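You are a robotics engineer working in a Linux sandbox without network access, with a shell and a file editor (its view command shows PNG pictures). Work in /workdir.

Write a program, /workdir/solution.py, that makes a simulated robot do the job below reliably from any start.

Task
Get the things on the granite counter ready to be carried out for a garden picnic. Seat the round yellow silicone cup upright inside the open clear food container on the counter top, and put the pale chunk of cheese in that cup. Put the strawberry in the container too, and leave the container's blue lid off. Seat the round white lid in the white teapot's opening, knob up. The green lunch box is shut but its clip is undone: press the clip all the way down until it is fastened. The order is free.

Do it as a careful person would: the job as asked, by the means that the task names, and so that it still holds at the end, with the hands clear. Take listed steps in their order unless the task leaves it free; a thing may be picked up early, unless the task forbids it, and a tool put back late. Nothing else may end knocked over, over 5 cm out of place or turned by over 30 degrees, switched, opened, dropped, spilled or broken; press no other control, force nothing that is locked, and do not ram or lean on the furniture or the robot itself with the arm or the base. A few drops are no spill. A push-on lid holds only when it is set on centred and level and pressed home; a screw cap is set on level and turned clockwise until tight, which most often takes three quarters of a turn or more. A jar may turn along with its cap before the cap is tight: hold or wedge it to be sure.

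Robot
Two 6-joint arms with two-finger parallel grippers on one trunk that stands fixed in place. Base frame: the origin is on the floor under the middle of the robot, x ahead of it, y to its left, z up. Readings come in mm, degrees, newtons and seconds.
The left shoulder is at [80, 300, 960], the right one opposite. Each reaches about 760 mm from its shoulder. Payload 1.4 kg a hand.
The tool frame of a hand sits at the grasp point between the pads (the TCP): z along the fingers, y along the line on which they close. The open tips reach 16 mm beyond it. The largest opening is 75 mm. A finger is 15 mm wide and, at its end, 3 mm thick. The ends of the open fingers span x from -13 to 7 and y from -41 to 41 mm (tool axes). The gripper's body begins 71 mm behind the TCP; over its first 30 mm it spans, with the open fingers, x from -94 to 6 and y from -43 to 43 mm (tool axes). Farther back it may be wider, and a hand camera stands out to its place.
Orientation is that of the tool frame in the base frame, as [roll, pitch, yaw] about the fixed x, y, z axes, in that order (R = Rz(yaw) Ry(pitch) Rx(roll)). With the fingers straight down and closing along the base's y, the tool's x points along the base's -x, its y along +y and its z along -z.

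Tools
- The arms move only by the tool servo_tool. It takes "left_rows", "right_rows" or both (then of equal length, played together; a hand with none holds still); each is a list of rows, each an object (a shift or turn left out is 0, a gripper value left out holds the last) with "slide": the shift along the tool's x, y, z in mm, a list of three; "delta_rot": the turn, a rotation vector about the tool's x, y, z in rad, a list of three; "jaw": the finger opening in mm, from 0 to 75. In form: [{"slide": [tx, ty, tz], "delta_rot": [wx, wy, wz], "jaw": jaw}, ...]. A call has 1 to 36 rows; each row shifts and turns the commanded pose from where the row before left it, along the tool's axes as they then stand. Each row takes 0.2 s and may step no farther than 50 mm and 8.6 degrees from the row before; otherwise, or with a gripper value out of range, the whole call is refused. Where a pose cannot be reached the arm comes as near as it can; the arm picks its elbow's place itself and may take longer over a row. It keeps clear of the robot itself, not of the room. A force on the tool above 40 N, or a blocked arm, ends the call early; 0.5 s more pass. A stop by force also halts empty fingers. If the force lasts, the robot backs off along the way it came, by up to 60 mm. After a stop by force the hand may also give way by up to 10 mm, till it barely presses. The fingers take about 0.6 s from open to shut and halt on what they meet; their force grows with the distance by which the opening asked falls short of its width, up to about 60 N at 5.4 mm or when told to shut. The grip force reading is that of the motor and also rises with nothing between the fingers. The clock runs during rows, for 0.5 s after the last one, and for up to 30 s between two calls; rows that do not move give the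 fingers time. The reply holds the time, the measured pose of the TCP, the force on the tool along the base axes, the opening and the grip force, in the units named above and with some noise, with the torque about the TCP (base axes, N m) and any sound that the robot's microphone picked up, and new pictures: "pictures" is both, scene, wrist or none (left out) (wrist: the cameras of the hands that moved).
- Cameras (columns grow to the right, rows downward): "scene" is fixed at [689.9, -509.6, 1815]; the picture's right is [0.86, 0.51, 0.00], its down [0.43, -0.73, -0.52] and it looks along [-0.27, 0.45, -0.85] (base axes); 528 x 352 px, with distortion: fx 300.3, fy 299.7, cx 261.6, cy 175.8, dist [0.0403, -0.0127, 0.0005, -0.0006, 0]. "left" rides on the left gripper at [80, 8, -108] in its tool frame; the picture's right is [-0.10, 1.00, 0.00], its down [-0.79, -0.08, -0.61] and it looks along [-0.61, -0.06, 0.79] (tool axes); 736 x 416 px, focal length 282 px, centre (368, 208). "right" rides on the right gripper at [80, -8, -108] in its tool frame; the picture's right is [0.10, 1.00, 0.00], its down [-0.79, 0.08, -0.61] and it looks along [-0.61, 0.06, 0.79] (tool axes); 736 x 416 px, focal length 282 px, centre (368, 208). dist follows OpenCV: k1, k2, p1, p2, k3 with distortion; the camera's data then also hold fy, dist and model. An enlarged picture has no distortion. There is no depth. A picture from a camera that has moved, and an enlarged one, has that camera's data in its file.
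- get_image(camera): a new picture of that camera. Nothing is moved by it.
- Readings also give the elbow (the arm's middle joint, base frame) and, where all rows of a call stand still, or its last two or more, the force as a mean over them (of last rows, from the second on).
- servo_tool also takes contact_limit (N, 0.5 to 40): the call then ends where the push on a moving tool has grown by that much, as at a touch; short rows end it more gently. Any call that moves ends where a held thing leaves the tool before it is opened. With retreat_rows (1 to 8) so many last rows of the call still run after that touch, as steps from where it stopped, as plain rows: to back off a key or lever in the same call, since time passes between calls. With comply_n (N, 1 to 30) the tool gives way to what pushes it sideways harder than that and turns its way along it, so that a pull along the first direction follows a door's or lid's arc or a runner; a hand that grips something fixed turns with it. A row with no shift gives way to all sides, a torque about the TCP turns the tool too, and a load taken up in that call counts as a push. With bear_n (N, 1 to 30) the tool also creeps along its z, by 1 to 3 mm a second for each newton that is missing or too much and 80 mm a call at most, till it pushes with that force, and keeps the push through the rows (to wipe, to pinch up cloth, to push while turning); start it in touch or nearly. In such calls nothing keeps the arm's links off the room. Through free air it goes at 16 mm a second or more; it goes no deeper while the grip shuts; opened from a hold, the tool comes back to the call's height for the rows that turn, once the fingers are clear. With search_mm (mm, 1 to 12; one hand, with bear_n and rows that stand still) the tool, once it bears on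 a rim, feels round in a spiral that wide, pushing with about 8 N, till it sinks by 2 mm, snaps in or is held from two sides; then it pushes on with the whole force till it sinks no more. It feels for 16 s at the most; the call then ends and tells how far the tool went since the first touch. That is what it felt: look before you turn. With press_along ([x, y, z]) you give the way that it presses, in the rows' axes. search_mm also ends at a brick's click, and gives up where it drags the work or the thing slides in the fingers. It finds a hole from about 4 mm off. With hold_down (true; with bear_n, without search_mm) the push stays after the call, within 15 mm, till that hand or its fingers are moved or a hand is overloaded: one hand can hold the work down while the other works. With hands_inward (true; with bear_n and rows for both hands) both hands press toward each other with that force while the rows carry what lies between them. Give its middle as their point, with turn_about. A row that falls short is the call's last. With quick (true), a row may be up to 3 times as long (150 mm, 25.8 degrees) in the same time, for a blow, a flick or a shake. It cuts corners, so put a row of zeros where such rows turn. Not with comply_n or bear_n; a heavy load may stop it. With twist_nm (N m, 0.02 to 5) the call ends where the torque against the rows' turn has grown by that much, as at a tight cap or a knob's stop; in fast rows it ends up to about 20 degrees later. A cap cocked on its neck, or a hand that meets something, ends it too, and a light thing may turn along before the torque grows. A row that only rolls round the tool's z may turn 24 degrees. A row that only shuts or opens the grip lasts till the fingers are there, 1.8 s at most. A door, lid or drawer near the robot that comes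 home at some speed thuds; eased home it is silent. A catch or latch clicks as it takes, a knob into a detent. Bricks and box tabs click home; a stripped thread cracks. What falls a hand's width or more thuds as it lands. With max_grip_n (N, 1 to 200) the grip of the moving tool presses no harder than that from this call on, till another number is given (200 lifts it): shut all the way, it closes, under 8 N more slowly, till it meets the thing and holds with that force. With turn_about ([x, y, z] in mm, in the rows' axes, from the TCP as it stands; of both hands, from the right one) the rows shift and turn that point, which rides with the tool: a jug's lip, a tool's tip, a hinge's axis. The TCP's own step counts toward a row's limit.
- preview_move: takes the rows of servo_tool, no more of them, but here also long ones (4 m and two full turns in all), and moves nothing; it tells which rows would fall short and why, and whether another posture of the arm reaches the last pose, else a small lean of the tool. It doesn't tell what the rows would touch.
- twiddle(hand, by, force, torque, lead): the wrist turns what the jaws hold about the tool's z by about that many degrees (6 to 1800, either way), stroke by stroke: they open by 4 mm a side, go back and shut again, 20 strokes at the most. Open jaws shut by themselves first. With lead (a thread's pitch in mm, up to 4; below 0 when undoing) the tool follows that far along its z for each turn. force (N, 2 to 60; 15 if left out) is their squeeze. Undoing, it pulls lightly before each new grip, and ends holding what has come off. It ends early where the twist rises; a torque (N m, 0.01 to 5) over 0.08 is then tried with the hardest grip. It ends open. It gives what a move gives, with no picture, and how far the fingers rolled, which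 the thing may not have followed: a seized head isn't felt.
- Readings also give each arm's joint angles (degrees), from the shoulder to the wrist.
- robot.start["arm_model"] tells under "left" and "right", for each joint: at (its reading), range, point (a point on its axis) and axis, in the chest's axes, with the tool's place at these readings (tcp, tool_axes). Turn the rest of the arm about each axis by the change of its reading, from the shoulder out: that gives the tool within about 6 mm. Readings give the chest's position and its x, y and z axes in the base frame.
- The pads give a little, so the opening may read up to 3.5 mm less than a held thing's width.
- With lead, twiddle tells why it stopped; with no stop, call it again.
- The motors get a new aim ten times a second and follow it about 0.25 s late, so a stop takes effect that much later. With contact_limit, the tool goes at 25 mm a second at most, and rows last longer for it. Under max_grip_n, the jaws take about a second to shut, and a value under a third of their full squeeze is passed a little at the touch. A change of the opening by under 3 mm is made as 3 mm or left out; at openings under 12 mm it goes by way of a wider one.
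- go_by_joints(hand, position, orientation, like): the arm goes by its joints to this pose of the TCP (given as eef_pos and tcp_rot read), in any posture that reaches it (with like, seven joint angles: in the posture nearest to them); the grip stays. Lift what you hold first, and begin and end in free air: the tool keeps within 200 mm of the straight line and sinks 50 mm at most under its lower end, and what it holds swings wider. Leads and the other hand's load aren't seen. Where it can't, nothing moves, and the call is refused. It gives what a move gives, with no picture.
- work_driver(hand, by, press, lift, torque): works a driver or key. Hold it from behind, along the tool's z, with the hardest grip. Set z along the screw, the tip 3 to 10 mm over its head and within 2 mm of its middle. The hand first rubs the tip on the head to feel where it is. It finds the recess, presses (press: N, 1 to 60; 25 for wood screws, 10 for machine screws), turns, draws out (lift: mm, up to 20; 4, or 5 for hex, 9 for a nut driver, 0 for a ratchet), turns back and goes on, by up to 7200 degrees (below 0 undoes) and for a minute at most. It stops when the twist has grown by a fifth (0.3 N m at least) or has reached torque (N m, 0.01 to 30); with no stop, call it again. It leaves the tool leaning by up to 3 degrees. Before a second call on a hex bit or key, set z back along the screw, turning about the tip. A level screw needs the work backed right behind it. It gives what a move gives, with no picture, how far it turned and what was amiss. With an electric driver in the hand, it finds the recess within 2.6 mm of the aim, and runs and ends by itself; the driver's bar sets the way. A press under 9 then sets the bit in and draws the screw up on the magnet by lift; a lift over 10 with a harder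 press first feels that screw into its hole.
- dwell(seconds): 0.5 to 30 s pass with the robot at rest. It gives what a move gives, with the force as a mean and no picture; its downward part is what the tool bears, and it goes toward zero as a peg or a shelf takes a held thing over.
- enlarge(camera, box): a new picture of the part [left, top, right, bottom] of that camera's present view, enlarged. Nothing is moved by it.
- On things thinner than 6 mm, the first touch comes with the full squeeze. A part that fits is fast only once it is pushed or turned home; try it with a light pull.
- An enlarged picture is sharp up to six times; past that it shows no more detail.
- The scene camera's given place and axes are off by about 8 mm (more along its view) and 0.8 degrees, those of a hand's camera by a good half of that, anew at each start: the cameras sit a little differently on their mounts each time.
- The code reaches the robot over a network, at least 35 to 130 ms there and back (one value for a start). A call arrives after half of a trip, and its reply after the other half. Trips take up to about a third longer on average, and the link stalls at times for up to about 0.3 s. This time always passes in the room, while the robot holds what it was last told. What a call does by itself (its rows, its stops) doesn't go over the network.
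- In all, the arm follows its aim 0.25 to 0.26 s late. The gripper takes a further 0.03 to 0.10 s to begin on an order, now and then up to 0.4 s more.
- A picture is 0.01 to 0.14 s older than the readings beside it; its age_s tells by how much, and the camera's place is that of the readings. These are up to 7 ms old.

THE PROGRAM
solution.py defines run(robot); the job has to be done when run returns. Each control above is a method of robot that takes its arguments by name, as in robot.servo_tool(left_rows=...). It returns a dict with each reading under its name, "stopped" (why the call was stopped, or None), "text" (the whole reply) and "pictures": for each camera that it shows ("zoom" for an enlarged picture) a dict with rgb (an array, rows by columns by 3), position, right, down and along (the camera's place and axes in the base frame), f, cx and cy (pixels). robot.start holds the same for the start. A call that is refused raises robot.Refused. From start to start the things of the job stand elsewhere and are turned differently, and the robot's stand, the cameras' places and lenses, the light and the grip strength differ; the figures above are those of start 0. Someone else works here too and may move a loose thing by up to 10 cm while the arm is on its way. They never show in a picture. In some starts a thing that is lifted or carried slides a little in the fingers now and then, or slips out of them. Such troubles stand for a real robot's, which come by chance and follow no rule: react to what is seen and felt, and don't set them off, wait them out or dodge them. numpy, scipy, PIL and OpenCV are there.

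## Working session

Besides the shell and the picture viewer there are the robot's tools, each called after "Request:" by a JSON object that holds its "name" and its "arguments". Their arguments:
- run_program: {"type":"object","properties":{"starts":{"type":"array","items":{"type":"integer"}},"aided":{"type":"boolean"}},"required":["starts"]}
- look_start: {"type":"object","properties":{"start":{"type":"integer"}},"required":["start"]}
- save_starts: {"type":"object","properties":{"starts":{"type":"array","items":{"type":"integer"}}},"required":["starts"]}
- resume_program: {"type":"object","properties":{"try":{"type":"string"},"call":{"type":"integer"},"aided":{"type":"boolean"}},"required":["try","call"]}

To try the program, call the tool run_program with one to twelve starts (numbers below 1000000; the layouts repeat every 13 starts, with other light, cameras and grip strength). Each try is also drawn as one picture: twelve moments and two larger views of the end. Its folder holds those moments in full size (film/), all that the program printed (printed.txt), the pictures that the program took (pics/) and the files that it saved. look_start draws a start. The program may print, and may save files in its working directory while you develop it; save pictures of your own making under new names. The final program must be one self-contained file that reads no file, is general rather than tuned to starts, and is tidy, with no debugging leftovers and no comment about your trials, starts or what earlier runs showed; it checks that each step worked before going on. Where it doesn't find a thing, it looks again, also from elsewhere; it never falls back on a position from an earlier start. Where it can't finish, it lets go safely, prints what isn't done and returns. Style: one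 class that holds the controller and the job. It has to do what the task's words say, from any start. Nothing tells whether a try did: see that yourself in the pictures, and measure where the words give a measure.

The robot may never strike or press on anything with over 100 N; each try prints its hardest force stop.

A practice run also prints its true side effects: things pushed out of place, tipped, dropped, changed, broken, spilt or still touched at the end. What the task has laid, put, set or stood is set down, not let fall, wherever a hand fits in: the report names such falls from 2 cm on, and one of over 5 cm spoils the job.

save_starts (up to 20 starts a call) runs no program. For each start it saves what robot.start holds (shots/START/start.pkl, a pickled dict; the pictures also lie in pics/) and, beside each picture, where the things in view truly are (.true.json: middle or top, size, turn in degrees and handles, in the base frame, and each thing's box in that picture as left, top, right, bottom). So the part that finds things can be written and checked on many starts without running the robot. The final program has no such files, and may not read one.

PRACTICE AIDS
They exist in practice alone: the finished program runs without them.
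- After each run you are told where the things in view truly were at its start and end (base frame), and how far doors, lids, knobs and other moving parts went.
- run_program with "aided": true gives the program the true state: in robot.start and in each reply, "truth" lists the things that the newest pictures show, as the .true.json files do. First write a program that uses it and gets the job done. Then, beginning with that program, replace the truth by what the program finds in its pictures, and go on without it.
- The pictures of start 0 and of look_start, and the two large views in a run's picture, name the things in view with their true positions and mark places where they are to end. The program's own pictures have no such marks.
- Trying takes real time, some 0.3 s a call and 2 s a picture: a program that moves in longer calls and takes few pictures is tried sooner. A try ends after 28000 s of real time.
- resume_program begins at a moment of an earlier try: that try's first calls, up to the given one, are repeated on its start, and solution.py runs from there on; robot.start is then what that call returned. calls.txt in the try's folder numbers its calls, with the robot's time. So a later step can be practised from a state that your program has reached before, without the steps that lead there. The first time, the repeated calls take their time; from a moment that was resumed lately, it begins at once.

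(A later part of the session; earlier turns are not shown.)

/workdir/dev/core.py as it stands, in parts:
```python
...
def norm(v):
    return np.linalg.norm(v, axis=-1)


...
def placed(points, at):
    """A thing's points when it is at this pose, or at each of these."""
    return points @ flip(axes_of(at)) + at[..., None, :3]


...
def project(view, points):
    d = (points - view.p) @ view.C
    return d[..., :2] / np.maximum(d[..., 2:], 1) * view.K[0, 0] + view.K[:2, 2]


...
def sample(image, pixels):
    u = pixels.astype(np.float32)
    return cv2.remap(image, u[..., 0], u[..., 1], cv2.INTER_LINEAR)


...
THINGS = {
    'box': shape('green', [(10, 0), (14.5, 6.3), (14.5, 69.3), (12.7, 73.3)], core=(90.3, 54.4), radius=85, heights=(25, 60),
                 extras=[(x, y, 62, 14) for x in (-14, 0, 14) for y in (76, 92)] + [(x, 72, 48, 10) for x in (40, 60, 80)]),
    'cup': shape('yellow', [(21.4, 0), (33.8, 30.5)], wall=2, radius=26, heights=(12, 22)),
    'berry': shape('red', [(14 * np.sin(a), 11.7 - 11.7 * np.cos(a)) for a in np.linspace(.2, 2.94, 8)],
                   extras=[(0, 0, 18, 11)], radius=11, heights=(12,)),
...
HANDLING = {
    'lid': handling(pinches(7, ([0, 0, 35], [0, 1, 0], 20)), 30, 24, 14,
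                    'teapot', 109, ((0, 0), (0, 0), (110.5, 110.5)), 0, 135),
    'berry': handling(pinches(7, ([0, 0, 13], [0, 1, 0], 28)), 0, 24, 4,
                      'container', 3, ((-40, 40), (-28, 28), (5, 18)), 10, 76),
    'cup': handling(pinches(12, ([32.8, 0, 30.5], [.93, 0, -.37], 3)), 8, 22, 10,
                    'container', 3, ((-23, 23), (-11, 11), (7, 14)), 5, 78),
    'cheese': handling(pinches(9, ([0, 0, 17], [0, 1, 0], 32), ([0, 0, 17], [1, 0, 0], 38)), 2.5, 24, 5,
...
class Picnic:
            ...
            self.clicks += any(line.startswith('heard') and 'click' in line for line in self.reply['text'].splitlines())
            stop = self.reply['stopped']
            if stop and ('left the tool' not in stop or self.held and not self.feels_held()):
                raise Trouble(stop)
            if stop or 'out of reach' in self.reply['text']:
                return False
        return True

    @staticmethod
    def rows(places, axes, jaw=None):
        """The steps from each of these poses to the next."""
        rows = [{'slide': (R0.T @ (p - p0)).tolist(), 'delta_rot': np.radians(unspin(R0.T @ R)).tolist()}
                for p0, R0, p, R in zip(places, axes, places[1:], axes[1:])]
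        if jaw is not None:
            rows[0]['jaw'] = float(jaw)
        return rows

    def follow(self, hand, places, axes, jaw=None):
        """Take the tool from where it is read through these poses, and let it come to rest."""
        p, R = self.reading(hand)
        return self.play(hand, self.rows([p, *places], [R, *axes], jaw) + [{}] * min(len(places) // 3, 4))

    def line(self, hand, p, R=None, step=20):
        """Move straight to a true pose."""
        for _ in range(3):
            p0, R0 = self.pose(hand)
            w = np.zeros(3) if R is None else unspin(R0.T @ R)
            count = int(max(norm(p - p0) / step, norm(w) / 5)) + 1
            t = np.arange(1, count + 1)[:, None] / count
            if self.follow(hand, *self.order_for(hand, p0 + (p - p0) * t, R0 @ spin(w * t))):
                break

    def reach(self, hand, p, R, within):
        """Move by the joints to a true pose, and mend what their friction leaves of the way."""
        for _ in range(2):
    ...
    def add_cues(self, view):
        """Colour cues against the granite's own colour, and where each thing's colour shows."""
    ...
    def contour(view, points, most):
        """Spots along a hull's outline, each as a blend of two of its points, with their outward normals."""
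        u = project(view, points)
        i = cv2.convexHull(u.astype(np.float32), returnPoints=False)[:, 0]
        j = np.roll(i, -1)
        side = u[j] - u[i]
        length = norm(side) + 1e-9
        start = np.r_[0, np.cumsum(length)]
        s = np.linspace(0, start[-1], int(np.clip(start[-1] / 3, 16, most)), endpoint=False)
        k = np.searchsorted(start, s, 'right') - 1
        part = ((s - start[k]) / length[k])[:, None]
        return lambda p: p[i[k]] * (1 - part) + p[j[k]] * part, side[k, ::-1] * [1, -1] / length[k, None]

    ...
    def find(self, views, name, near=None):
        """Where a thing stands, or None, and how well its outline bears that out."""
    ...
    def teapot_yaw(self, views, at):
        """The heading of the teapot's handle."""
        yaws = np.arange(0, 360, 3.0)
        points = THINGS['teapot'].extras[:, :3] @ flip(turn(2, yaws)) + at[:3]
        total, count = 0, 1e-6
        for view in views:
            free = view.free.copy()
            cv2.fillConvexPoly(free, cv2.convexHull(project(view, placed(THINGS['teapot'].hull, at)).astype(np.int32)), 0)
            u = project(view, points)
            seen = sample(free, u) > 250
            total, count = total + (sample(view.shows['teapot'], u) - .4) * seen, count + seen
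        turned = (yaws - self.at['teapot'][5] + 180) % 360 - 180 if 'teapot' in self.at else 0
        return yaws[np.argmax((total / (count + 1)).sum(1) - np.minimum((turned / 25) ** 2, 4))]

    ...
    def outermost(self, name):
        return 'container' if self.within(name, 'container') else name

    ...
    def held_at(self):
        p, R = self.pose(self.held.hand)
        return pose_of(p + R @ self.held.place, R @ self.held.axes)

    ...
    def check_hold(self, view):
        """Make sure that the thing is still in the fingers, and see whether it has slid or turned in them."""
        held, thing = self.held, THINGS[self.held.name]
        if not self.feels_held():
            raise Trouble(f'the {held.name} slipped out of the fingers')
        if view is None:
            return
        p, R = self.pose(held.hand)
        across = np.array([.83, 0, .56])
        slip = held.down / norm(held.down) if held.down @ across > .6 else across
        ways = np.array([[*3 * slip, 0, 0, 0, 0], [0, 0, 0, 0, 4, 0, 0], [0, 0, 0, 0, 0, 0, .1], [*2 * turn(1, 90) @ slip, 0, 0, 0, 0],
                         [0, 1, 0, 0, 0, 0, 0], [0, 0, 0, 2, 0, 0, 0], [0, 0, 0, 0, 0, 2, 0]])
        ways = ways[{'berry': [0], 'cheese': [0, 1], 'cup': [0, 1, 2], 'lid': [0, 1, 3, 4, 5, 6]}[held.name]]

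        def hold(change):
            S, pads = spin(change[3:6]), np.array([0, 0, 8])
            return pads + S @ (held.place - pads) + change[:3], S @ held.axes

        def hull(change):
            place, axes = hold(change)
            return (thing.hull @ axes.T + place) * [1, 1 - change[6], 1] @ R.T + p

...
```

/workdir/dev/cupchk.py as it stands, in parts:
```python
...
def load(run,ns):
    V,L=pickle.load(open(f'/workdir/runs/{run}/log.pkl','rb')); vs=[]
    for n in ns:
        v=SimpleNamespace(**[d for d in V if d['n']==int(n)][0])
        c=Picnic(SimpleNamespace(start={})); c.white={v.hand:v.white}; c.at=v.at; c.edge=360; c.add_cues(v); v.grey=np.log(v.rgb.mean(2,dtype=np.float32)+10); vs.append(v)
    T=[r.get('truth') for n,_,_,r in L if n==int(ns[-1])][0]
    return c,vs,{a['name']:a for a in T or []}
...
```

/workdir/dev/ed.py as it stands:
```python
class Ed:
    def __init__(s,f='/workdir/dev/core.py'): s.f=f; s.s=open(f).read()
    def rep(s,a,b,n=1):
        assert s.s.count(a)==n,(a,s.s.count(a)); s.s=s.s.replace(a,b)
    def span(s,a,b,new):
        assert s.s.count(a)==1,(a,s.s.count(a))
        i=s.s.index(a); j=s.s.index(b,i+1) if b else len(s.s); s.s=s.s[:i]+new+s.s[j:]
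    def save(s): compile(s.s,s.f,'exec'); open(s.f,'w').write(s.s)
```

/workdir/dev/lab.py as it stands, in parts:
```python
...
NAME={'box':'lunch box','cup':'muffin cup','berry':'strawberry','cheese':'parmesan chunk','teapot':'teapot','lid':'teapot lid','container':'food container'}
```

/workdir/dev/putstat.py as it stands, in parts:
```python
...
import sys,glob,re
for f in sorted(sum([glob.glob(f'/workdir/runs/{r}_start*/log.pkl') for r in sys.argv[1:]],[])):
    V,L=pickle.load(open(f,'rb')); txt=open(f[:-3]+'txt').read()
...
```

View /workdir/dev/t.png

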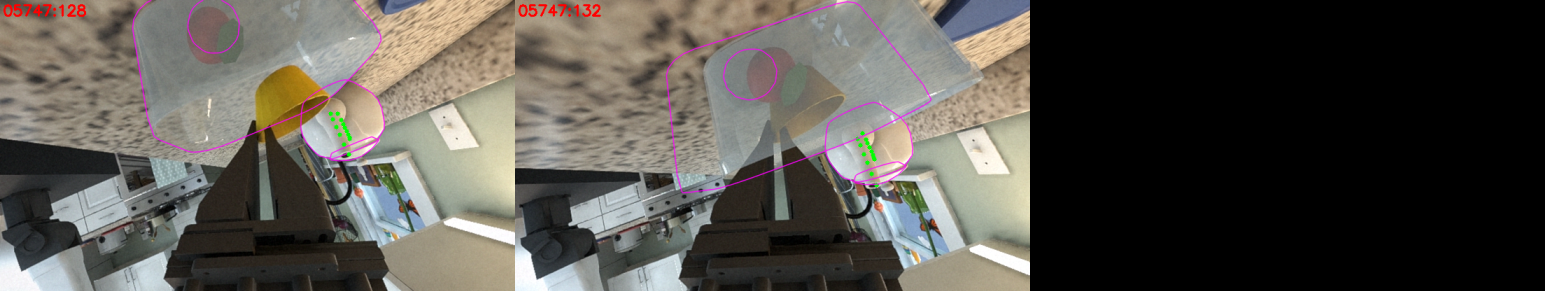

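```bash
cd /workdir; sed -i "s/'container', 3, ((-23, 23), (-11, 11), (7, 14)), 5, 78)/'container', 3, ((-23, 23), (-11, 11), (10.5, 16)), 5, 78)/" dev/core.py; grep -n "10.5, 16" dev/core.py; awk '/mark surveyed/,/mark lid/' runs/057_start43/log.txt | grep -v "look\|hold \[" | cut -c1-200
```

```text
257:                    'container', 3, ((-23, 23), (-11, 11), (10.5, 16)), 5, 78),
mark surveyed call 32
{'box': array([632.9, 234.6,  89.7]), 'cup': array([491.8, 101.1,   0. ]), 'berry': array([508.8, -22.9,   0. ]), 'cheese': array([432.7, -11.9,  89. ]), 'teapot': array([ 696.9, -316.8,  243. ]), 'li
lid namespace(risk=np.float64(1.0291838431021434), hand='right', pinch=np.int64(27), yaw=np.float64(190.0), goal=array([ 696.9, -316.8, 1024.5,   -0. ,    0. ,  176.7]))
   take lid [ 470.  -194.7  934. ] [  0.   0. 190.] d [-0.3  0.1  0. ] sup 0.71 fill 0.85 TRUE [ 470. -195.  934.] -55.0 0
   shut lid gap 18.9 26.5 TRUE [ 470. -194.  934.] -55.0 0
   in hand lid [ 414.5 -206.3 1004.9] [  -4.6   22.  -169.9] d [ 8.6 -0.5 -3.7] sup 0.69 fill 0.73 gap 18.9 26.3 TRUE [ 407. -206. 1009.] -57.0 22
   put risk 0.4063873966651619 [  0.    0.  110.5]
   in hand lid [ 590.2 -307.4 1086.8] [  2.3  21.3 176.7] d [-5.9  2.7  2.3] sup 0.49 fill 0.51 gap 18.9 26.2 TRUE [ 588. -307. 1088.] -70.0 19
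   host teapot [ 697.  -317.2  972.9] [  0.   0. 243.] d [ 0.1 -0.4  0. ] sup 0.35 fill 0.99 gap 18.9 26.2 TRUE [ 698. -313.  973.] -114.0 0
   locate teapot [ 697.1 -316.9  972.9] [  0.   0. 243.] d [ 0.2 -0.1  0. ] sup 0.58 gap 18.9 26.9 TRUE [ 698. -313.  973.] -114.0 0
   put risk 0.4383145983990398 [  0.    0.  110.5]
   in hand lid [ 582.4 -311.6 1085.1] [ -0.4  27.7 172. ] d [-7.7  1.8  0.7] sup 0.46 fill 0.55 gap 18.9 26.5 TRUE [ 586. -313. 1087.] -71.0 20
   host teapot [ 696.9 -317.3  972.9] [  0.   0. 243.] d [-0.2 -0.4  0. ] sup 0.34 fill 0.98 gap 18.9 26.5 TRUE [ 698. -313.  973.] -114.0 0
   host teapot [ 697.1 -316.9  972.9] [  0.   0. 243.] d [0. 0. 0.] sup 0.00 gap 18.9 26.0 TRUE [ 698. -313.  973.] -114.0 0
   host teapot [ 697.1 -316.9  972.9] [  0.   0. 243.] d [0. 0. 0.] sup 0.00 gap 18.9 26.6 TRUE [ 698. -313.  973.] -114.0 0
   sunk 2.200508347008963
   down lid [ 704.  -316.3 1042.2] [ -0.3  -4.3 176.8] d [ 8.4  0.5 -2.2] sup 0.00 gap 18.9 26.5 TRUE [ 707. -316. 1047.] -64.0 12
   check teapot [ 697.2 -318.6  972.5] [  0.   0. 243.] d [ 0.1 -1.8 -0.4] sup 0.63 TRUE [ 698. -314.  973.] -112.0 0
   check teapot [ 697.5 -318.8  972.7] [  0.   0. 243.] d [ 0.3 -2.  -0.2] sup 0.82 TRUE [ 698. -314.  973.] -112.0 0
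   check lid [ 699.8 -316.3 1044.4] [  1.9 -10.9   0. ] d [6.4 1.2 1.7] sup 0.72 fill 0.83 TRUE [ 700. -317. 1044.] -58.0 10
   check teapot [ 697.1 -318.5  973.6] [  0.   0. 243.] d [ 0.  -1.6  0.7] sup 0.72 TRUE [ 698. -314.  973.] -112.0 0
   check lid [ 699.9 -316.2 1044.2] [  1.7 -10.9   0. ] d [6.5 1.3 1.5] sup 0.68 fill 0.85 TRUE [ 700. -317. 1044.] -58.0 10
TROUBLE the lid did not stay where it was put
   locate teapot [ 697.  -319.   972.9] [  0.   0. 243.] d [-0.1 -2.2  0. ] sup 0.74 TRUE [ 698. -314.  973.] -112.0 0
   check teapot [ 697.8 -318.8  972.6] [  0.   0. 243.] d [ 0.8  0.2 -0.3] sup 0.59 TRUE [ 698. -314.  973.] -112.0 0
   check teapot [ 697.2 -318.8  973.1] [  0.   0. 243.] d [0.2 0.2 0.2] sup 0.69 TRUE [ 698. -314.  973.] -112.0 0
   check lid [ 700.5 -318.4 1044.2] [ 2.7 -9.6  0. ] d [6.8 1.5 1.5] sup 0.74 fill 0.89 TRUE [ 700. -317. 1044.] -58.0 10
   check teapot [ 697.5 -318.7  972.6] [  0.   0. 243.] d [ 0.5  0.3 -0.3] sup 0.78 TRUE [ 698. -314.  973.] -112.0 0
   check lid [ 700.3 -318.3 1044.1] [  2.4 -10.3   0. ] d [6.8 1.6 1.5] sup 0.75 fill 0.84 TRUE [ 700. -317. 1044.] -58.0 10
lid namespace(risk=np.float64(1.0289331260830827), hand='right', pinch=np.int64(26), yaw=np.float64(350.0), goal=array([ 697. , -319. , 1024.5,    0. ,   -0. ,   -3.5]))
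   take lid [ 702.1 -318.5 1044.1] [  2.4 -10.3 350. ] d [ 1.9 -0.2  0. ] sup 0.73 fill 0.61 TRUE [ 700. -317. 1044.] -58.0 10
   shut lid gap 18.6 27.2 TRUE [ 700. -317. 1044.] -58.0 10
   in hand lid [ 521.7 -304.6 1147.9] [  7.2  18.4 -10.5] d [-0.1 -0.2 -0.7] sup 0.68 fill 0.53 gap 18.6 26.9 TRUE [ 519. -304. 1149.] -59.0 19
   put risk 0.4257944702581805 [  0.    0.  110.5]
   in hand lid [ 578.9 -309.2 1083.9] [ 1.1 25.  -5.3] d [-5.5  1.2  0.1] sup 0.53 fill 0.53 gap 18.6 27.3 TRUE [ 581. -310. 1085.] -53.0 20
   host teapot [ 697.1 -318.9  972.9] [  0.   0. 243.] d [0.1 0.2 0. ] sup 0.31 fill 0.98 gap 18.6 27.3 TRUE [ 698. -314.  973.] -112.0 0
   locate teapot [ 697.2 -318.5  972.9] [  0.   0. 243.] d [0.2 0.6 0. ] sup 0.56 gap 18.6 26.8 TRUE [ 698. -314.  973.] -112.0 0
   put risk 0.5002803165475985 [  0.    0.  110.5]
   in hand lid [ 574.2 -314.4 1086.8] [ -0.4  28.6 -10. ] d [-2.8  1.3 -0. ] sup 0.44 fill 0.59 gap 18.6 27.1 TRUE [ 578. -317. 1089.] -54.0 21
   host teapot [ 697.1 -319.   972.9] [  0.   0. 243.] d [-0.1 -0.5  0. ] sup 0.32 fill 0.98 gap 18.6 27.1 TRUE [ 698. -314.  973.] -112.0 0
   host teapot [ 697.2 -318.5  972.9] [  0.   0. 243.] d [0. 0. 0.] sup 0.00 gap 18.6 27.1 TRUE [ 698. -314.  973.] -112.0 0
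   host teapot [ 697.2 -318.5  972.9] [  0.   0. 243.] d [0. 0. 0.] sup 0.00 gap 18.6 26.9 TRUE [ 698. -314.  973.] -112.0 0
   sunk 2.471509580702218
   down lid [ 703.5 -317.  1042. ] [-0.3 -4.5 -5.8] d [ 7.9  1.3 -2.5] sup 0.00 gap 18.6 26.6 TRUE [ 706. -317. 1047.] -47.0 13
   check teapot [ 697.4 -319.7  972.4] [  0.   0. 243.] d [ 0.2 -1.3 -0.5] sup 0.72 TRUE [ 698. -315.  973.] -111.0 0
   check teapot [ 697.5 -319.7  972.6] [  0.   0. 243.] d [ 0.3 -1.2 -0.3] sup 0.80 TRUE [ 698. -315.  973.] -111.0 0
   check lid [ 700.1 -318.5 1044.3] [  0.  -12.2   0. ] d [ 7.2 -0.   1.8] sup 0.71 fill 0.81 TRUE [ 701. -318. 1044.] -58.0 11
   check teapot [ 697.2 -319.6  973.6] [  0.   0. 243.] d [ 0.  -1.2  0.7] sup 0.67 TRUE [ 698. -315.  973.] -111.0 0
   check lid [ 700.3 -318.3 1044.3] [ -0.3 -11.9   0. ] d [7.3 0.  1.7] sup 0.66 fill 0.87 TRUE [ 701. -318. 1044.] -58.0 11
TROUBLE the lid did not stay where it was put
   locate teapot [ 697.1 -319.9  972.9] [  0.   0. 243.] d [-0.1 -1.5  0. ] sup 0.74 TRUE [ 698. -315.  973.] -111.0 0
   check teapot [ 697.8 -319.8  972.3] [  0.   0. 243.] d [ 0.7  0.1 -0.6] sup 0.62 TRUE [ 698. -315.  973.] -111.0 0
   check teapot [ 697.4 -319.8  973.1] [  0.   0. 243.] d [0.3 0.1 0.2] sup 0.69 TRUE [ 698. -315.  973.] -111.0 0
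   check lid [ 700.5 -319.8 1044.3] [  0.8 -11.2   0. ] d [7.3 0.4 1.7] sup 0.70 fill 0.89 TRUE [ 701. -318. 1044.] -58.0 11
   check teapot [ 697.5 -319.8  972.7] [  0.   0. 243.] d [ 0.4  0.1 -0.2] sup 0.78 TRUE [ 698. -315.  973.] -111.0 0
   check lid [ 700.4 -319.7 1044. ] [  0.5 -11.9   0. ] d [7.4 0.4 1.5] sup 0.72 fill 0.83 TRUE [ 701. -318. 1044.] -58.0 11
lid namespace(risk=np.float64(1.0732784130858286), hand='right', pinch=np.int64(27), yaw=np.float64(180.0), goal=array([ 697.1, -319.9, 1024.5,   -0. ,    0. ,  176.4]))
   take lid [ 701.8 -320.1 1044. ] [  0.5 -11.9 180. ] d [ 1.4 -0.4  0. ] sup 0.75 fill 0.56 TRUE [ 701. -318. 1044.] -58.0 11
   shut lid gap 18.9 27.4 TRUE [ 701. -318. 1044.] -58.0 11
   in hand lid [ 518.5 -313.8 1149.9] [  0.3  19.6 179.6] d [-0.8 -0.  -1.5] sup 0.71 fill 0.50 gap 18.9 27.4 TRUE [ 516. -313. 1151.] -59.0 19
   put risk 0.43335350398499417 [  0.    0.  110.5]
   in hand lid [ 575.8 -316.7 1082.8] [  0.1  26.9 176.8] d [-5.8  1.   0.1] sup 0.46 fill 0.57 gap 18.9 26.7 TRUE [ 578. -317. 1084.] -63.0 22
   host teapot [ 697.1 -320.   972.9] [  0.   0. 243.] d [ 0.  -0.1  0. ] sup 0.33 fill 0.98 gap 18.9 26.7 TRUE [ 698. -315.  973.] -111.0 0
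   locate teapot [ 697.2 -319.4  972.9] [  0.   0. 243.] d [0.1 0.5 0. ] sup 0.60 gap 18.9 27.5 TRUE [ 698. -315.  973.] -111.0 0
   put risk 0.5189656007130472 [  0.    0.  110.5]
   in hand lid [ 574.6 -314.3 1088.5] [  0.3  26.4 174.9] d [-2.3  1.5  0.7] sup 0.47 fill 0.55 gap 18.9 27.4 TRUE [ 579. -317. 1089.] -64.0 21
   host teapot [ 697.  -320.   972.9] [  0.   0. 243.] d [-0.2 -0.6  0. ] sup 0.30 fill 0.98 gap 18.9 27.4 TRUE [ 698. -315.  973.] -111.0 0
   host teapot [ 697.2 -319.4  972.9] [  0.   0. 243.] d [0. 0. 0.] sup 0.00 gap 18.9 27.2 TRUE [ 698. -315.  973.] -111.0 0
   host teapot [ 697.2 -319.4  972.9] [  0.   0. 243.] d [0. 0. 0.] sup 0.00 gap 18.9 26.7 TRUE [ 698. -315.  973.] -111.0 0
   sunk 1.3577154969649428
   down lid [ 702.6 -317.8 1043.1] [ -0.4  -4.4 175.5] d [ 6.9  1.5 -1.4] sup 0.00 gap 18.9 28.0 TRUE [ 706. -319. 1047.] -62.0 10
   check teapot [ 697.4 -322.   972.5] [  0.   0. 243.] d [ 0.2 -2.6 -0.4] sup 0.69 TRUE [ 698. -318.  973.] -108.0 0
   check teapot [ 697.5 -321.8  972.5] [  0.   0. 243.] d [ 0.3 -2.4 -0.4] sup 0.78 TRUE [ 698. -318.  973.] -108.0 0
   check lid [ 698.7 -318.4 1044.3] [ 2.6 -7.7  0. ] d [4.2 2.  1.5] sup 0.75 fill 0.84 TRUE [ 699. -320. 1044.] -58.0 7
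   check teapot [ 697.2 -322.   973.5] [  0.   0. 243.] d [ 0.  -2.6  0.6] sup 0.77 TRUE [ 698. -318.  973.] -108.0 0
   check lid [ 699.1 -318.  1044.1] [ 2.4 -7.4  0. ] d [4.5 2.3 1.3] sup 0.68 fill 0.83 TRUE [ 699. -320. 1044.] -58.0 7
TROUBLE the lid did not stay where it was put
   locate teapot [ 697.1 -322.1  972.9] [  0.   0. 243.] d [-0.1 -2.7  0. ] sup 0.72 TRUE [ 698. -318.  973.] -108.0 0
   check teapot [ 698.2 -322.3  972. ] [  0.   0. 243.] d [ 1.1 -0.1 -0.9] sup 0.63 TRUE [ 698. -318.  973.] -108.0 0
   check teapot [ 697.3 -321.9  973.4] [  0.   0. 243.] d [0.2 0.3 0.5] sup 0.71 TRUE [ 698. -318.  973.] -108.0 0
   check lid [ 699.  -321.1 1044.2] [ 3.7 -6.5  0. ] d [4.2 2.3 1.4] sup 0.70 fill 0.89 TRUE [ 699. -320. 1044.] -58.0 7
   check teapot [ 697.6 -321.9  972.4] [  0.   0. 243.] d [ 0.5  0.3 -0.5] sup 0.82 TRUE [ 698. -318.  973.] -108.0 0
   check lid [ 698.9 -321.  1044.1] [ 3.2 -7.2  0. ] d [4.4 2.3 1.3] sup 0.70 fill 0.87 TRUE [ 699. -320. 1044.] -58.0 7
lid namespace(risk=np.float64(0.9608066275344725), hand='right', pinch=np.int64(26), yaw=np.float64(350.0), goal=array([ 697.1, -322.1, 1024.5,    0. ,    0. ,   -3.8]))
   take lid [ 700.4 -321.4 1044.1] [  3.2  -7.2 350. ] d [ 1.5 -0.4  0. ] sup 0.68 fill 0.67 TRUE [ 699. -320. 1044.] -58.0 7
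   shut lid gap 18.6 26.8 TRUE [ 699. -320. 1044.] -58.0 7
   in hand lid [ 508.8 -307.6 1151.8] [  7.1  17.9 -10.6] d [ 0.5 -0.4 -1.1] sup 0.71 fill 0.54 gap 18.6 26.5 TRUE [ 506. -307. 1153.] -60.0 19
   put risk 0.42607958561938863 [  0.    0.  110.5]
   in hand lid [ 585.9 -315.6 1078.4] [ 3.3 29.6 -4.2] d [-0.9 -0.5 -1.5] sup 0.51 fill 0.59 gap 18.6 26.8 TRUE [ 582. -314. 1082.] -54.0 21
   host teapot [ 697.2 -322.2  972.9] [  0.   0. 243.] d [ 0.1 -0.   0. ] sup 0.33 fill 0.98 gap 18.6 26.8 TRUE [ 698. -318.  973.] -108.0 0
   locate teapot [ 697.3 -321.7  972.9] [  0.   0. 243.] d [0.2 0.4 0. ] sup 0.62 gap 18.6 26.6 TRUE [ 698. -318.  973.] -108.0 0
   put risk 0.5776317716489581 [  0.    0.  110.5]
   in hand lid [ 583.8 -317.4 1080. ] [ 1.8 30.  -4. ] d [ 0.7  0.  -0.1] sup 0.50 fill 0.58 gap 18.6 26.8 TRUE [ 579. -316. 1084.] -54.0 21
   host teapot [ 697.3 -322.2  972.9] [  0.   0. 243.] d [-0.  -0.5  0. ] sup 0.36 fill 0.97 gap 18.6 26.8 TRUE [ 698. -318.  973.] -108.0 0
   host teapot [ 697.3 -321.7  972.9] [  0.   0. 243.] d [0. 0. 0.] sup 0.00 gap 18.6 26.9 TRUE [ 698. -318.  973.] -108.0 0
   host teapot [ 697.3 -321.7  972.9] [  0.   0. 243.] d [0. 0. 0.] sup 0.00 gap 18.6 26.9 TRUE [ 698. -318.  973.] -108.0 0
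   sunk 1.8614348322536216
   down lid [ 705.  -322.3 1042.6] [-0.4 -4.7 -4.1] d [ 9.4 -0.7 -1.9] sup 0.00 gap 18.6 27.0 TRUE [ 695. -319. 1044.] -50.0 1
   check teapot [ 697.8 -321.8  972.6] [  0.   0. 243.] d [ 0.5 -0.  -0.3] sup 0.72 TRUE [ 698. -318.  973.] -108.0 0
   check teapot [ 697.4 -322.   973.3] [  0.   0. 243.] d [ 0.1 -0.3  0.4] sup 0.75 TRUE [ 698. -318.  973.] -108.0 0
   check lid [ 695.6 -320.6 1043. ] [0.3 0.1 0. ] d [-1.7  1.2 -0. ] sup 0.58 fill 0.85 TRUE [ 695. -319. 1043.] -50.0 0
mark lid call 205
```

```bash
cd /workdir; awk '/mark surveyed/,/mark lid/' runs/057_start43/log.txt | grep "look" | head -8 | cut -c1-200; cat dev/v4.py; cat dev/viz.py
```

```text
 [34] look right 376 moved [-2.5 -0.6 -1.8] at [ 411.7 -206.4 1019.7] tilt 40
 [42] look right 305 moved [-0.4 -0.1 -0.3] at [ 407.4 -205.8 1028.8] tilt 42
 [44] look right 191 moved [ 0.4 -0.   0. ] at [ 587.4 -308.  1108.3] tilt 45
 [47] look left 162 moved [-2.1 -0.9 -1.1] at [ 579.7 -179.3 1047.7] tilt 62
 [50] look right 189 moved [ 0.  -0.1 -0.2] at [ 586.  -314.3 1106.8] tilt 44
 [64] look right 162 moved [0.1 0.2 0.7] at [ 631.6 -323.9 1103.5] tilt 58
 [66] look right 243 moved [ 1.  -0.6 -0. ] at [ 636.4 -353.7 1076.1] tilt 61
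 [68] look right 223 moved [ 0.1  2.1 -0.2] at [ 649.1 -275.1 1073.6] tilt 60
from viz import *
# whole views with the believed things drawn in: RUN:n ...
ims=[]; C={}
for a in sys.argv[1:]:
    run,ns=a.split(':')
    if run not in C: C[run]=pickle.load(open(f'/workdir/runs/{run}/log.pkl','rb'))[0]
    for n in ns.split(','):
        v=SimpleNamespace(**min(C[run],key=lambda d:abs(d['n']-int(n)))); n=str(v.n); im=v.rgb.copy()
        for k,at in v.at.items():
            draw(v,placed(THINGS[k].hull,at),im)
            if k=='teapot':
                X=placed(THINGS[k].extras[:,:3],at)
                for u,d in zip(project(v,X),(X-v.p)@v.C[:,2]):
                    if d>10: cv2.circle(im,tuple(u.astype(int).tolist()),3,(0,255,0),-1)
        cv2.putText(im,run[:3]+run[9:]+':'+n,(4,22),0,.7,(255,0,0),2); ims.append(cv2.resize(im,None,fx=.7,fy=.7,interpolation=cv2.INTER_AREA))
sheet(ims,3)
from off1 import *
def draw(v,X,im,col=(255,0,255),s=1):
    if ((X-v.p)@v.C[:,2]).min()<10: return
    u=cv2.convexHull(project(v,X).astype(np.float32))[:,0]
    cv2.polylines(im,[(((u+.5)*s-.5)*16).astype(np.int32)],True,col,1,cv2.LINE_AA,4)
def crop(v,X,im,size=360,pad=1.4):
    u=project(v,X); c=(u.min(0)+u.max(0))/2; r=min(np.ptp(u,axis=0).max()/2*pad,330); s=size/2/r
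    out=cv2.warpAffine(im,np.array([[s,0,size/2-s*c[0]],[0,s,size/2-s*c[1]]]),(size,size),flags=cv2.INTER_CUBIC)
    return out,lambda P:(project(v,P)-c)*s+size/2
def sheet(ims,cols=4,name='t.png'):
    ims=list(ims)
    while len(ims)%cols: ims.append(ims[0]*0)
    cv2.imwrite('/workdir/dev/'+name,np.vstack([np.hstack(ims[i:i+cols]) for i in range(0,len(ims),cols)])[...,::-1])
def grey(a): return np.dstack([np.clip(a*200+30,0,255).astype(np.uint8)]*3)
def over(v,X,im=None,size=360,pad=1.4,col=(255,0,255)):
    out,f=crop(v,X,v.rgb if im is None else im,size,pad)
    cv2.polylines(out,[(cv2.convexHull(f(X).astype(np.float32))*16).astype(np.int32)],True,col,1,cv2.LINE_AA,4); return out
```

```bash
cd /workdir/dev; python3 v4.py 057_start43:42,44,50; cat off1.py | head -30
```

```text
import sys,glob,pickle,time,json
from core import *
np.set_printoptions(suppress=True,precision=1,linewidth=190)
NAME={'box':'lunch box','cup':'muffin cup','berry':'strawberry','cheese':'parmesan chunk','teapot':'teapot','lid':'teapot lid','container':'food container'}
def truth(st): return {a['name']:a for a in json.load(open(f'../shots/{st%13}/pics/000_scene.true.json'))['things']}
EDGE={0:360,1:410,2:410,3:310,4:410,5:410,6:360,7:360,8:360,9:410,10:360,11:360,12:510}
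def build(st):
    log=pickle.load(open(glob.glob(f'../runs/00[56]_start{st}/log.pkl')[0],'rb'))
    c=Picnic(SimpleNamespace(start=log[0])); V=[]
    for h in SIDE:
        L=[r for r in log[1:] if h in r.get('pictures',{})]
        c.reply=L[0]; c.calibrate(h,[(r['pictures'][h],r[h+'_finger_gap']) for r in L[:2]])
        for r in (L[1:] if len(L)==6 else L[2:7]): c.reply=r; V.append(c.view_of(h,r['pictures'][h]))
    V=c.map_counter(V); c.robot=None
    return c,V
if __name__=='__main__':
  for st in map(int,sys.argv[1:]):
    t=time.time(); c,V=build(st); t1=time.time(); T=truth(st); s=''
    pickle.dump((c,V),open(f'/tmp/sv{st}.pkl','wb'))
    A=[];B=[]
    for n in THINGS:
        at,sup=c.find(V,n)
        if at is None: s+=f' {n} NONE'; continue
        if n=='teapot': at[2]=c.teapot_yaw(V,at)
        c.at[n]=at; tr=T[NAME[n]]; d=at[:2]-tr['centre'][:2]
        if n=='teapot': d-=3.7*turn(2,tr['yaw'])[:2,0]
        if n=='box': d[0]-=3.6
        A.append(d@[1,1j]+np.array(tr['centre'][:2])@[1,1j]);B.append(np.array(tr['centre'][:2])@[1,1j])
        per=360 if n=='teapot' else 180
        s+=f' {n[:4]} {d[0]:.0f},{d[1]:.0f}'+(f',{(at[2]-tr["yaw"]+per/2)%per-per/2:.0f}°' if n in('box','cheese','teapot','container') else '')+f'({sup:.2f})'
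```

View /workdir/dev/t.png

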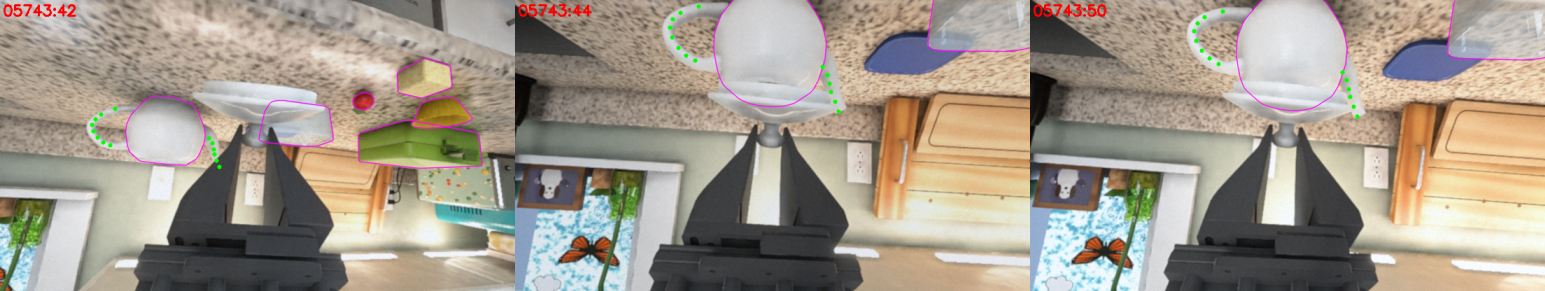

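```bash
cd /workdir/dev; cat > holdchk.py <<'E'
from lab import *
import sys,glob,io,contextlib
class Off(Picnic):
    def __init__(s): s.white={}; s.at={}; s.held=None; s.edge=300
    def pose(s,h): return s.P[h]
    def gap(s,h): return s.G[h]
    def feels_held(s): return True
    def debug(s,tag,name,at=None,support=None,was=None,view=None): s.sup=support
name=sys.argv[1]; E=[]
for f in sorted(sum([glob.glob(f'/workdir/runs/{r}_start*/log.pkl') for r in sys.argv[2:]],[])):
    V,L=pickle.load(open(f,'rb')); c=Off(); prev=None; s=''; hs=''
    def T(n,w):
        for t in L[n-1][3].get('truth',[]):
            if t['name']==NAME[w]: return t
    for d in V:
        if not d['held'] or d['held']['name']!=name: prev=None; continue
        if not d['sure'] or d['hand']!=d['held']['hand']: continue
        v=SimpleNamespace(**d); c.P,c.G,c.at=d['poses'],d['gaps'],d['at']; c.white[v.hand]=d['white']; c.add_cues(v)
        if prev is None: c.held=SimpleNamespace(**d['held']); s+=' |'; c.held.seen=0; off=None
        prev=d
        with contextlib.redirect_stdout(io.StringIO()): c.check_hold(v)
        at=c.held_at(); t=T(d['n'],name); mid=placed(np.array([0,0,THINGS[name].hull[:,2].max()/2 if name!='lid' else 20]),at)[0]
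        if t:
            e=mid-t['centre']; s+=f" {d['n']}:{c.sup:.2f} t{norm(at[3:5])-t['tilt']:.0f} ({e[0]:.0f},{e[1]:.0f},{e[2]:.0f})"; E.append([abs(norm(at[3:5])-t['tilt']),norm(e)])
        if off is not None and hasattr(c,'beside'):
            host=c.outermost(HANDLING[name].host); a,sup=c.find([v],host,c.at[host]); b,sup2=c.find([c.beside(v,placed(THINGS[name].hull,at))],host,c.at[host])
            hs+=f" {sup:.2f}{(a-c.at[host])[:2].round()}>{sup2:.2f}{(b-c.at[host])[:2].round()}"
        off=1
    print(f.split('/')[3][:3]+f.split('/')[3][9:],s[:330]); hs and print('      host',hs[:300])
print(np.sqrt((np.array(E)**2).mean(0)))
E
python3 holdchk.py lid 050 052 057
```

```text
0501  | 45:0.79 t0 (1,1,-1) 47:0.75 t-1 (-0,-1,-1)
05012  | 47:0.67 t-0 (4,1,-1) 49:0.56 t-2 (-4,-6,1)
0504  | 50:0.73 t0 (2,1,-1) 52:0.51 t4 (-0,-0,-1)
0506  | 42:0.73 t-0 (6,0,-2) 44:0.56 t1 (5,-1,-2)
05226  | 43:0.74 t1 (9,-0,0) 45:0.69 t1 (9,1,-1) 49:0.72 t-0 (11,0,-1) 53:0.69 t1 (5,-2,-1) | 96:0.90 t1 (10,1,-1) 98:0.76 t1 (10,1,-1) 101:0.65 t-1 (11,1,-1) 104:0.73 t-1 (10,0,-1)
05228  | 44:0.62 t-0 (5,-3,-1) 46:0.78 t0 (5,-2,-2) 52:0.78 t-0 (5,-2,-1)
05229  | 46:0.81 t-0 (-5,-4,-1) 48:0.60 t1 (-4,-5,-0) 56:0.64 t1 (-4,-5,0)
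05231  | 52:0.65 t3 (-3,-2,2) 54:0.82 t1 (0,-2,-1) 60:0.53 t2 (-1,-3,-1) 63:0.89 t-1 (-0,-2,-1) 65:0.88 t-0 (-0,-2,-0)
05233  | 45:0.63 t-1 (8,1,-1) 47:0.82 t1 (8,1,-2) 50:0.59 t-1 (7,1,-0) 54:0.68 t-1 (7,1,-1)
05235  | 42:0.79 t-0 (6,-3,-0) 44:0.54 t-1 (6,-1,0) 48:0.35 t-0 (5,-0,-0) 50:0.55 t-1 (2,-0,1)
05236  | 48:0.68 t1 (10,0,-4) 50:0.62 t2 (7,1,-1)
05238  | 42:0.79 t0 (2,1,-1) 44:0.48 t0 (2,-1,-0) 46:0.39 t-4 (4,-1,-1) 48:0.48 t-1 (2,-0,-0)
05740  | 42:0.80 t0 (-0,2,-1) 44:0.55 t-1 (-0,-0,-1) 46:0.29 t-0 (-1,-1,-2) 48:0.39 t-1 (-0,-1,-1)
05741  | 42:0.73 t-0 (6,-4,-1) 44:0.68 t0 (6,-2,-1) 50:0.72 t0 (5,-2,-1)
05742  | 47:0.82 t1 (-6,-4,0) 49:0.60 t1 (-3,-4,0) 57:0.45 t4 (-8,-7,2) | 95:0.63 t0 (-4,-5,2) 97:0.48 t2 (-4,-5,1) 103:0.54 t2 (-4,-5,1) 108:0.74 t1 (-2,-5,1) 111:0.53 t0 (-2,-5,1)
05743  | 42:0.69 t0 (8,-0,-4) 44:0.49 t2 (2,-0,-1) 50:0.46 t8 (-4,1,-2) | 88:0.68 t1 (3,-1,-1) 90:0.53 t5 (-2,1,-1) 96:0.44 t8 (-4,3,-2) | 134:0.71 t1 (2,-1,-1) 136:0.46 t5 (-2,0,-1) 142:0.47 t5 (-4,3,-1) | 181:0.71 t0 (3,-1,-1) 183:0.51 t9 (4,-2,-4) 189:0.50 t9 (5,-1,-4)
05744  | 43:0.51 t-1 (0,-2,-1) 45:0.59 t2 (-1,-3,-1) 51:0.58 t1 (-0,-3,-0) 55:0.69 t-1 (-1,-2,-1) 58:0.76 t-1 (-1,-3,-1)
05745  | 44:0.76 t1 (5,1,-1) 46:0.65 t1 (4,-2,-2)
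05747  | 46:0.74 t0 (3,-6,-1) 48:0.72 t1 (3,-4,-1)
05750  | 42:0.83 t1 (14,1,-2) 44:0.63 t2 (12,-1,-2)
05751  | 59:0.81 t-0 (6,-1,-2) 61:0.51 t-0 (0,-4,-0)
05764  | 45:0.77 t-1 (3,0,-1) 47:0.59 t-1 (1,-0,0)
[2.4 6.1]
```

```bash
cd /workdir/dev; cat > e12.py <<'E'
from ed import Ed
e=Ed()
e.rep("""    @staticmethod
    def filled(view, name, at):
        \"\"\"The share of a thing's silhouette that shows its colour.\"\"\"
        area = np.zeros_like(view.free)
        cv2.fillConvexPoly(area, cv2.convexHull(project(view, placed(THINGS[name].hull, at)).astype(np.int32)), 255)
        return view.shows[name][(area & view.free) > 0].sum() / (np.count_nonzero(area & view.free) + 20)
""","""    @staticmethod
    def silhouette(view, name, at):
        \"\"\"The pixels of a view that a thing at this pose covers.\"\"\"
        area, points = np.zeros_like(view.free), placed(THINGS[name].hull, at)
        points = points[(points - view.p) @ view.C[:, 2] > 5]
        if len(points):
            cv2.fillConvexPoly(area, cv2.convexHull(project(view, points).astype(np.int32)), 1)
        return area > 0

    def filled(self, view, name, at):
        \"\"\"The share of a thing's silhouette that shows its colour.\"\"\"
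        area = self.silhouette(view, name, at) & (view.free > 0)
        return view.shows[name][area].sum() / (area.sum() + 20)

    def beside(self, view, name, at):
        \"\"\"A view in which no edges are sought where a white thing at this pose shows.\"\"\"
        clear = view.clear['cool'] * ~self.silhouette(view, name, at)
        return SimpleNamespace(**{**vars(view), 'clear': {**view.clear, 'cool': clear}})
""")
e.rep("""            free = view.free.copy()
            cv2.fillConvexPoly(free, cv2.convexHull(project(view, placed(THINGS['teapot'].hull, at)).astype(np.int32)), 0)
            u = project(view, points)
            seen = sample(free, u) > 250
""","""            u = project(view, points)
            seen = sample(view.free * ~self.silhouette(view, 'teapot', at), u) > 250
""")
e.rep("""        p, R = self.pose(held.hand)
        across = np.array([.83, 0, .56])
""","""        if held.name == 'lid' and 'teapot' in self.at:
            view = self.beside(view, 'teapot', self.at['teapot'])
        p, R = self.pose(held.hand)
        across = np.array([.83, 0, .56])
""")
e.save()
E
python3 e12.py; sed -i 's/c.beside(v,placed(THINGS\[name\].hull,at))/c.beside(v,name,at)/' holdchk.py; python3 holdchk.py lid 050 052 057
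```

```text
0501  | 45:0.90 t0 (0,1,-1) 47:0.75 t-0 (-0,-1,-1)
      host  0.51[ 1. -0.]>0.61[ 1. -0.]
05012  | 47:0.67 t-0 (4,1,-1) 49:0.01 t0 (3,2,-1)
      host  0.53[-0. -0.]>0.64[-0. -0.]
0504  | 50:0.79 t0 (3,1,-1) 52:0.72 t4 (-0,-0,-2)
      host  0.42[0. 0.]>0.66[0. 0.]
0506  | 42:0.73 t-0 (6,0,-2) 44:0.81 t4 (4,-1,-2)
      host  0.47[ 0. -0.]>0.69[ 0. -0.]
05226  | 43:0.74 t1 (9,-0,0) 45:0.96 t2 (9,1,-1) 49:0.73 t-2 (10,0,-1) 53:0.83 t-1 (10,1,-1) | 96:0.88 t1 (10,1,-1) 98:0.96 t2 (9,1,-1) 101:0.72 t-3 (10,1,-0) 104:0.85 t-2 (9,0,-1)
      host  0.57[1. 0.]>0.95[1. 0.] 0.58[1. 0.]>0.02[ 76. -19.] 0.63[1. 0.]>0.00[1. 0.] 0.58[0. 0.]>0.00[0. 0.] 0.00[0. 0.]>0.00[1. 0.] 0.51[1. 0.]>0.00[1. 0.]
05228  | 44:0.63 t-0 (5,-3,-1) 46:0.96 t0 (5,-2,-2) 52:0.95 t-0 (5,-2,-1)
      host  0.33[ 0. -0.]>0.63[ 0. -0.] 0.32[ 0. -0.]>0.63[ 0. -0.]
05229  | 46:0.91 t-0 (-5,-4,-1) 48:0.84 t7 (-4,-5,-1) 56:0.86 t13 (-2,-4,-3)
      host  0.40[-0. -0.]>0.64[-1. -0.] 0.41[-1. -1.]>0.57[-1. -1.]
05231  | 52:0.76 t1 (-0,-2,1) 54:0.86 t4 (-0,-2,-1) 60:0.90 t2 (-1,-3,-1) 63:0.90 t-2 (-1,-3,-1) 65:0.84 t-1 (-1,-2,-0)
      host  0.24[1. 0.]>0.00[1. 0.] 0.28[ 1. -0.]>0.56[ 1. -0.] 0.05[136.  56.]>0.05[82. 62.] 0.08[108.  14.]>0.07[102.  85.]
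05233  | 45:0.74 t-0 (7,1,-0) 47:0.89 t3 (7,1,-2) 50:0.73 t-3 (7,1,-1) 54:0.73 t1 (6,1,-1)
      host  0.42[ 2. -0.]>0.00[ 1. -0.] 0.00[ 2. -0.]>0.00[ 2. -0.] 0.38[ 2. -0.]>0.14[116. -48.]
05235  | 42:0.89 t-0 (6,-3,-0) 44:0.72 t-0 (6,-1,0) 48:0.00 t-0 (5,-0,-0) 50:0.69 t0 (3,0,-0)
      host  0.35[ 0. -0.]>0.61[ 0. -0.] 0.54[ 0. -0.]>0.68[ 0. -0.] 0.35[0. 0.]>0.79[0. 0.]
05236  | 48:0.68 t1 (10,0,-4) 50:0.81 t4 (7,1,-2)
      host  0.41[1. 0.]>0.62[1. 0.]
05238  | 42:0.79 t0 (2,1,-1) 44:0.67 t0 (2,-1,-0) 46:0.00 t-4 (4,-1,-1) 48:0.73 t-1 (2,-0,-0)
      host  0.36[ 0. -0.]>0.53[ 0. -0.] 0.52[-1.  1.]>0.58[-1.  1.] 0.33[1. 0.]>0.55[1. 0.]
05740  | 42:0.87 t0 (-0,2,-1) 44:0.73 t-1 (-1,-0,-1) 46:0.00 t-0 (-1,-1,-2) 48:0.63 t5 (-4,1,-2)
      host  0.37[ 1. -1.]>0.60[ 1. -1.] 0.61[ 0. -0.]>0.70[-0. -0.] 0.44[ 1. -0.]>0.61[ 1. -0.]
05741  | 42:0.73 t-0 (6,-4,-1) 44:0.79 t0 (6,-2,-1) 50:0.93 t0 (5,-2,-1)
      host  0.31[ 0. -0.]>0.55[ 0. -0.] 0.31[ 0. -1.]>0.50[ 1. -1.]
05742  | 47:0.87 t1 (-6,-4,0) 49:0.70 t4 (-4,-4,0) 57:0.69 t7 (-7,-6,1) | 95:0.60 t1 (-5,-5,1) 97:0.68 t3 (-4,-5,1) 103:0.81 t4 (-4,-4,1) 108:0.00 t-3 (-2,-5,1) 111:0.42 t6 (-3,-5,0)
      host  0.30[-1.  0.]>0.45[-1.  0.] 0.26[-2. -0.]>0.53[-2. -0.] 0.31[-1.  1.]>0.51[-1.  1.] 0.30[-2. -0.]>0.50[-2. -0.] 0.00[-2. -1.]>0.00[-2. -1.] 0.47[-2. -1.]>0.22[117. -45.]
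05743  | 42:0.69 t0 (8,-0,-4) 44:0.71 t8 (5,-1,-3) 50:0.65 t8 (6,-2,-4) | 88:0.74 t1 (2,-1,-1) 90:0.69 t9 (-1,1,-3) 96:0.68 t10 (-3,3,-3) | 134:0.74 t1 (2,-1,-1) 136:0.64 t8 (-2,1,-2) 142:0.64 t8 (-5,3,-1) | 181:0.69 t0 (3,-1,-1) 183:0.70 t10 (5,-2,-4) 189:0.72 t10 (5,-1,-4)
      host  0.35[ 0. -0.]>0.57[ 0. -0.] 0.34[-0. -0.]>0.53[-0. -0.] 0.31[0. 0.]>0.56[0. 0.] 0.32[-0. -1.]>0.49[-0. -1.] 0.33[ 0. -0.]>0.60[ 0. -0.] 0.30[-0. -1.]>0.55[-0. -1.] 0.33[ 0. -0.]>0.57[ 0. -0.] 0.36[-0. -0.]>0.58[-0. -1.]
05744  | 43:0.74 t-1 (1,-2,-1) 45:0.89 t2 (-1,-3,-1) 51:0.92 t2 (-0,-3,-0) 55:0.79 t-3 (-2,-2,-1) 58:0.88 t-2 (-1,-3,-1)
      host  0.32[1. 0.]>0.56[1. 0.] 0.33[0. 0.]>0.58[0. 0.] 0.00[-4. -1.]>0.03[97. 73.] 0.05[78. 50.]>0.00[2. 1.]
05745  | 44:0.76 t1 (5,1,-1) 46:0.83 t5 (3,-2,-2)
      host  0.48[ 0. -0.]>0.84[ 0. -0.]
05747  | 46:0.93 t0 (3,-6,-1) 48:0.82 t4 (3,-4,-1)
      host  0.41[ 1. -0.]>0.62[ 1. -0.]
05750  | 42:0.83 t1 (14,1,-2) 44:0.73 t6 (11,-1,-2)
      host  0.45[ 1. -0.]>0.83[ 1. -0.]
05751  | 59:0.80 t0 (8,-1,-3) 61:0.82 t0 (3,-2,-1)
      host  0.55[ 1. -0.]>0.67[ 1. -0.]
05764  | 45:0.77 t-1 (3,0,-1) 47:0.88 t-1 (1,-1,0)
      host  0.45[-0.  0.]>0.67[-0.  0.]
[3.8 6.1]
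```

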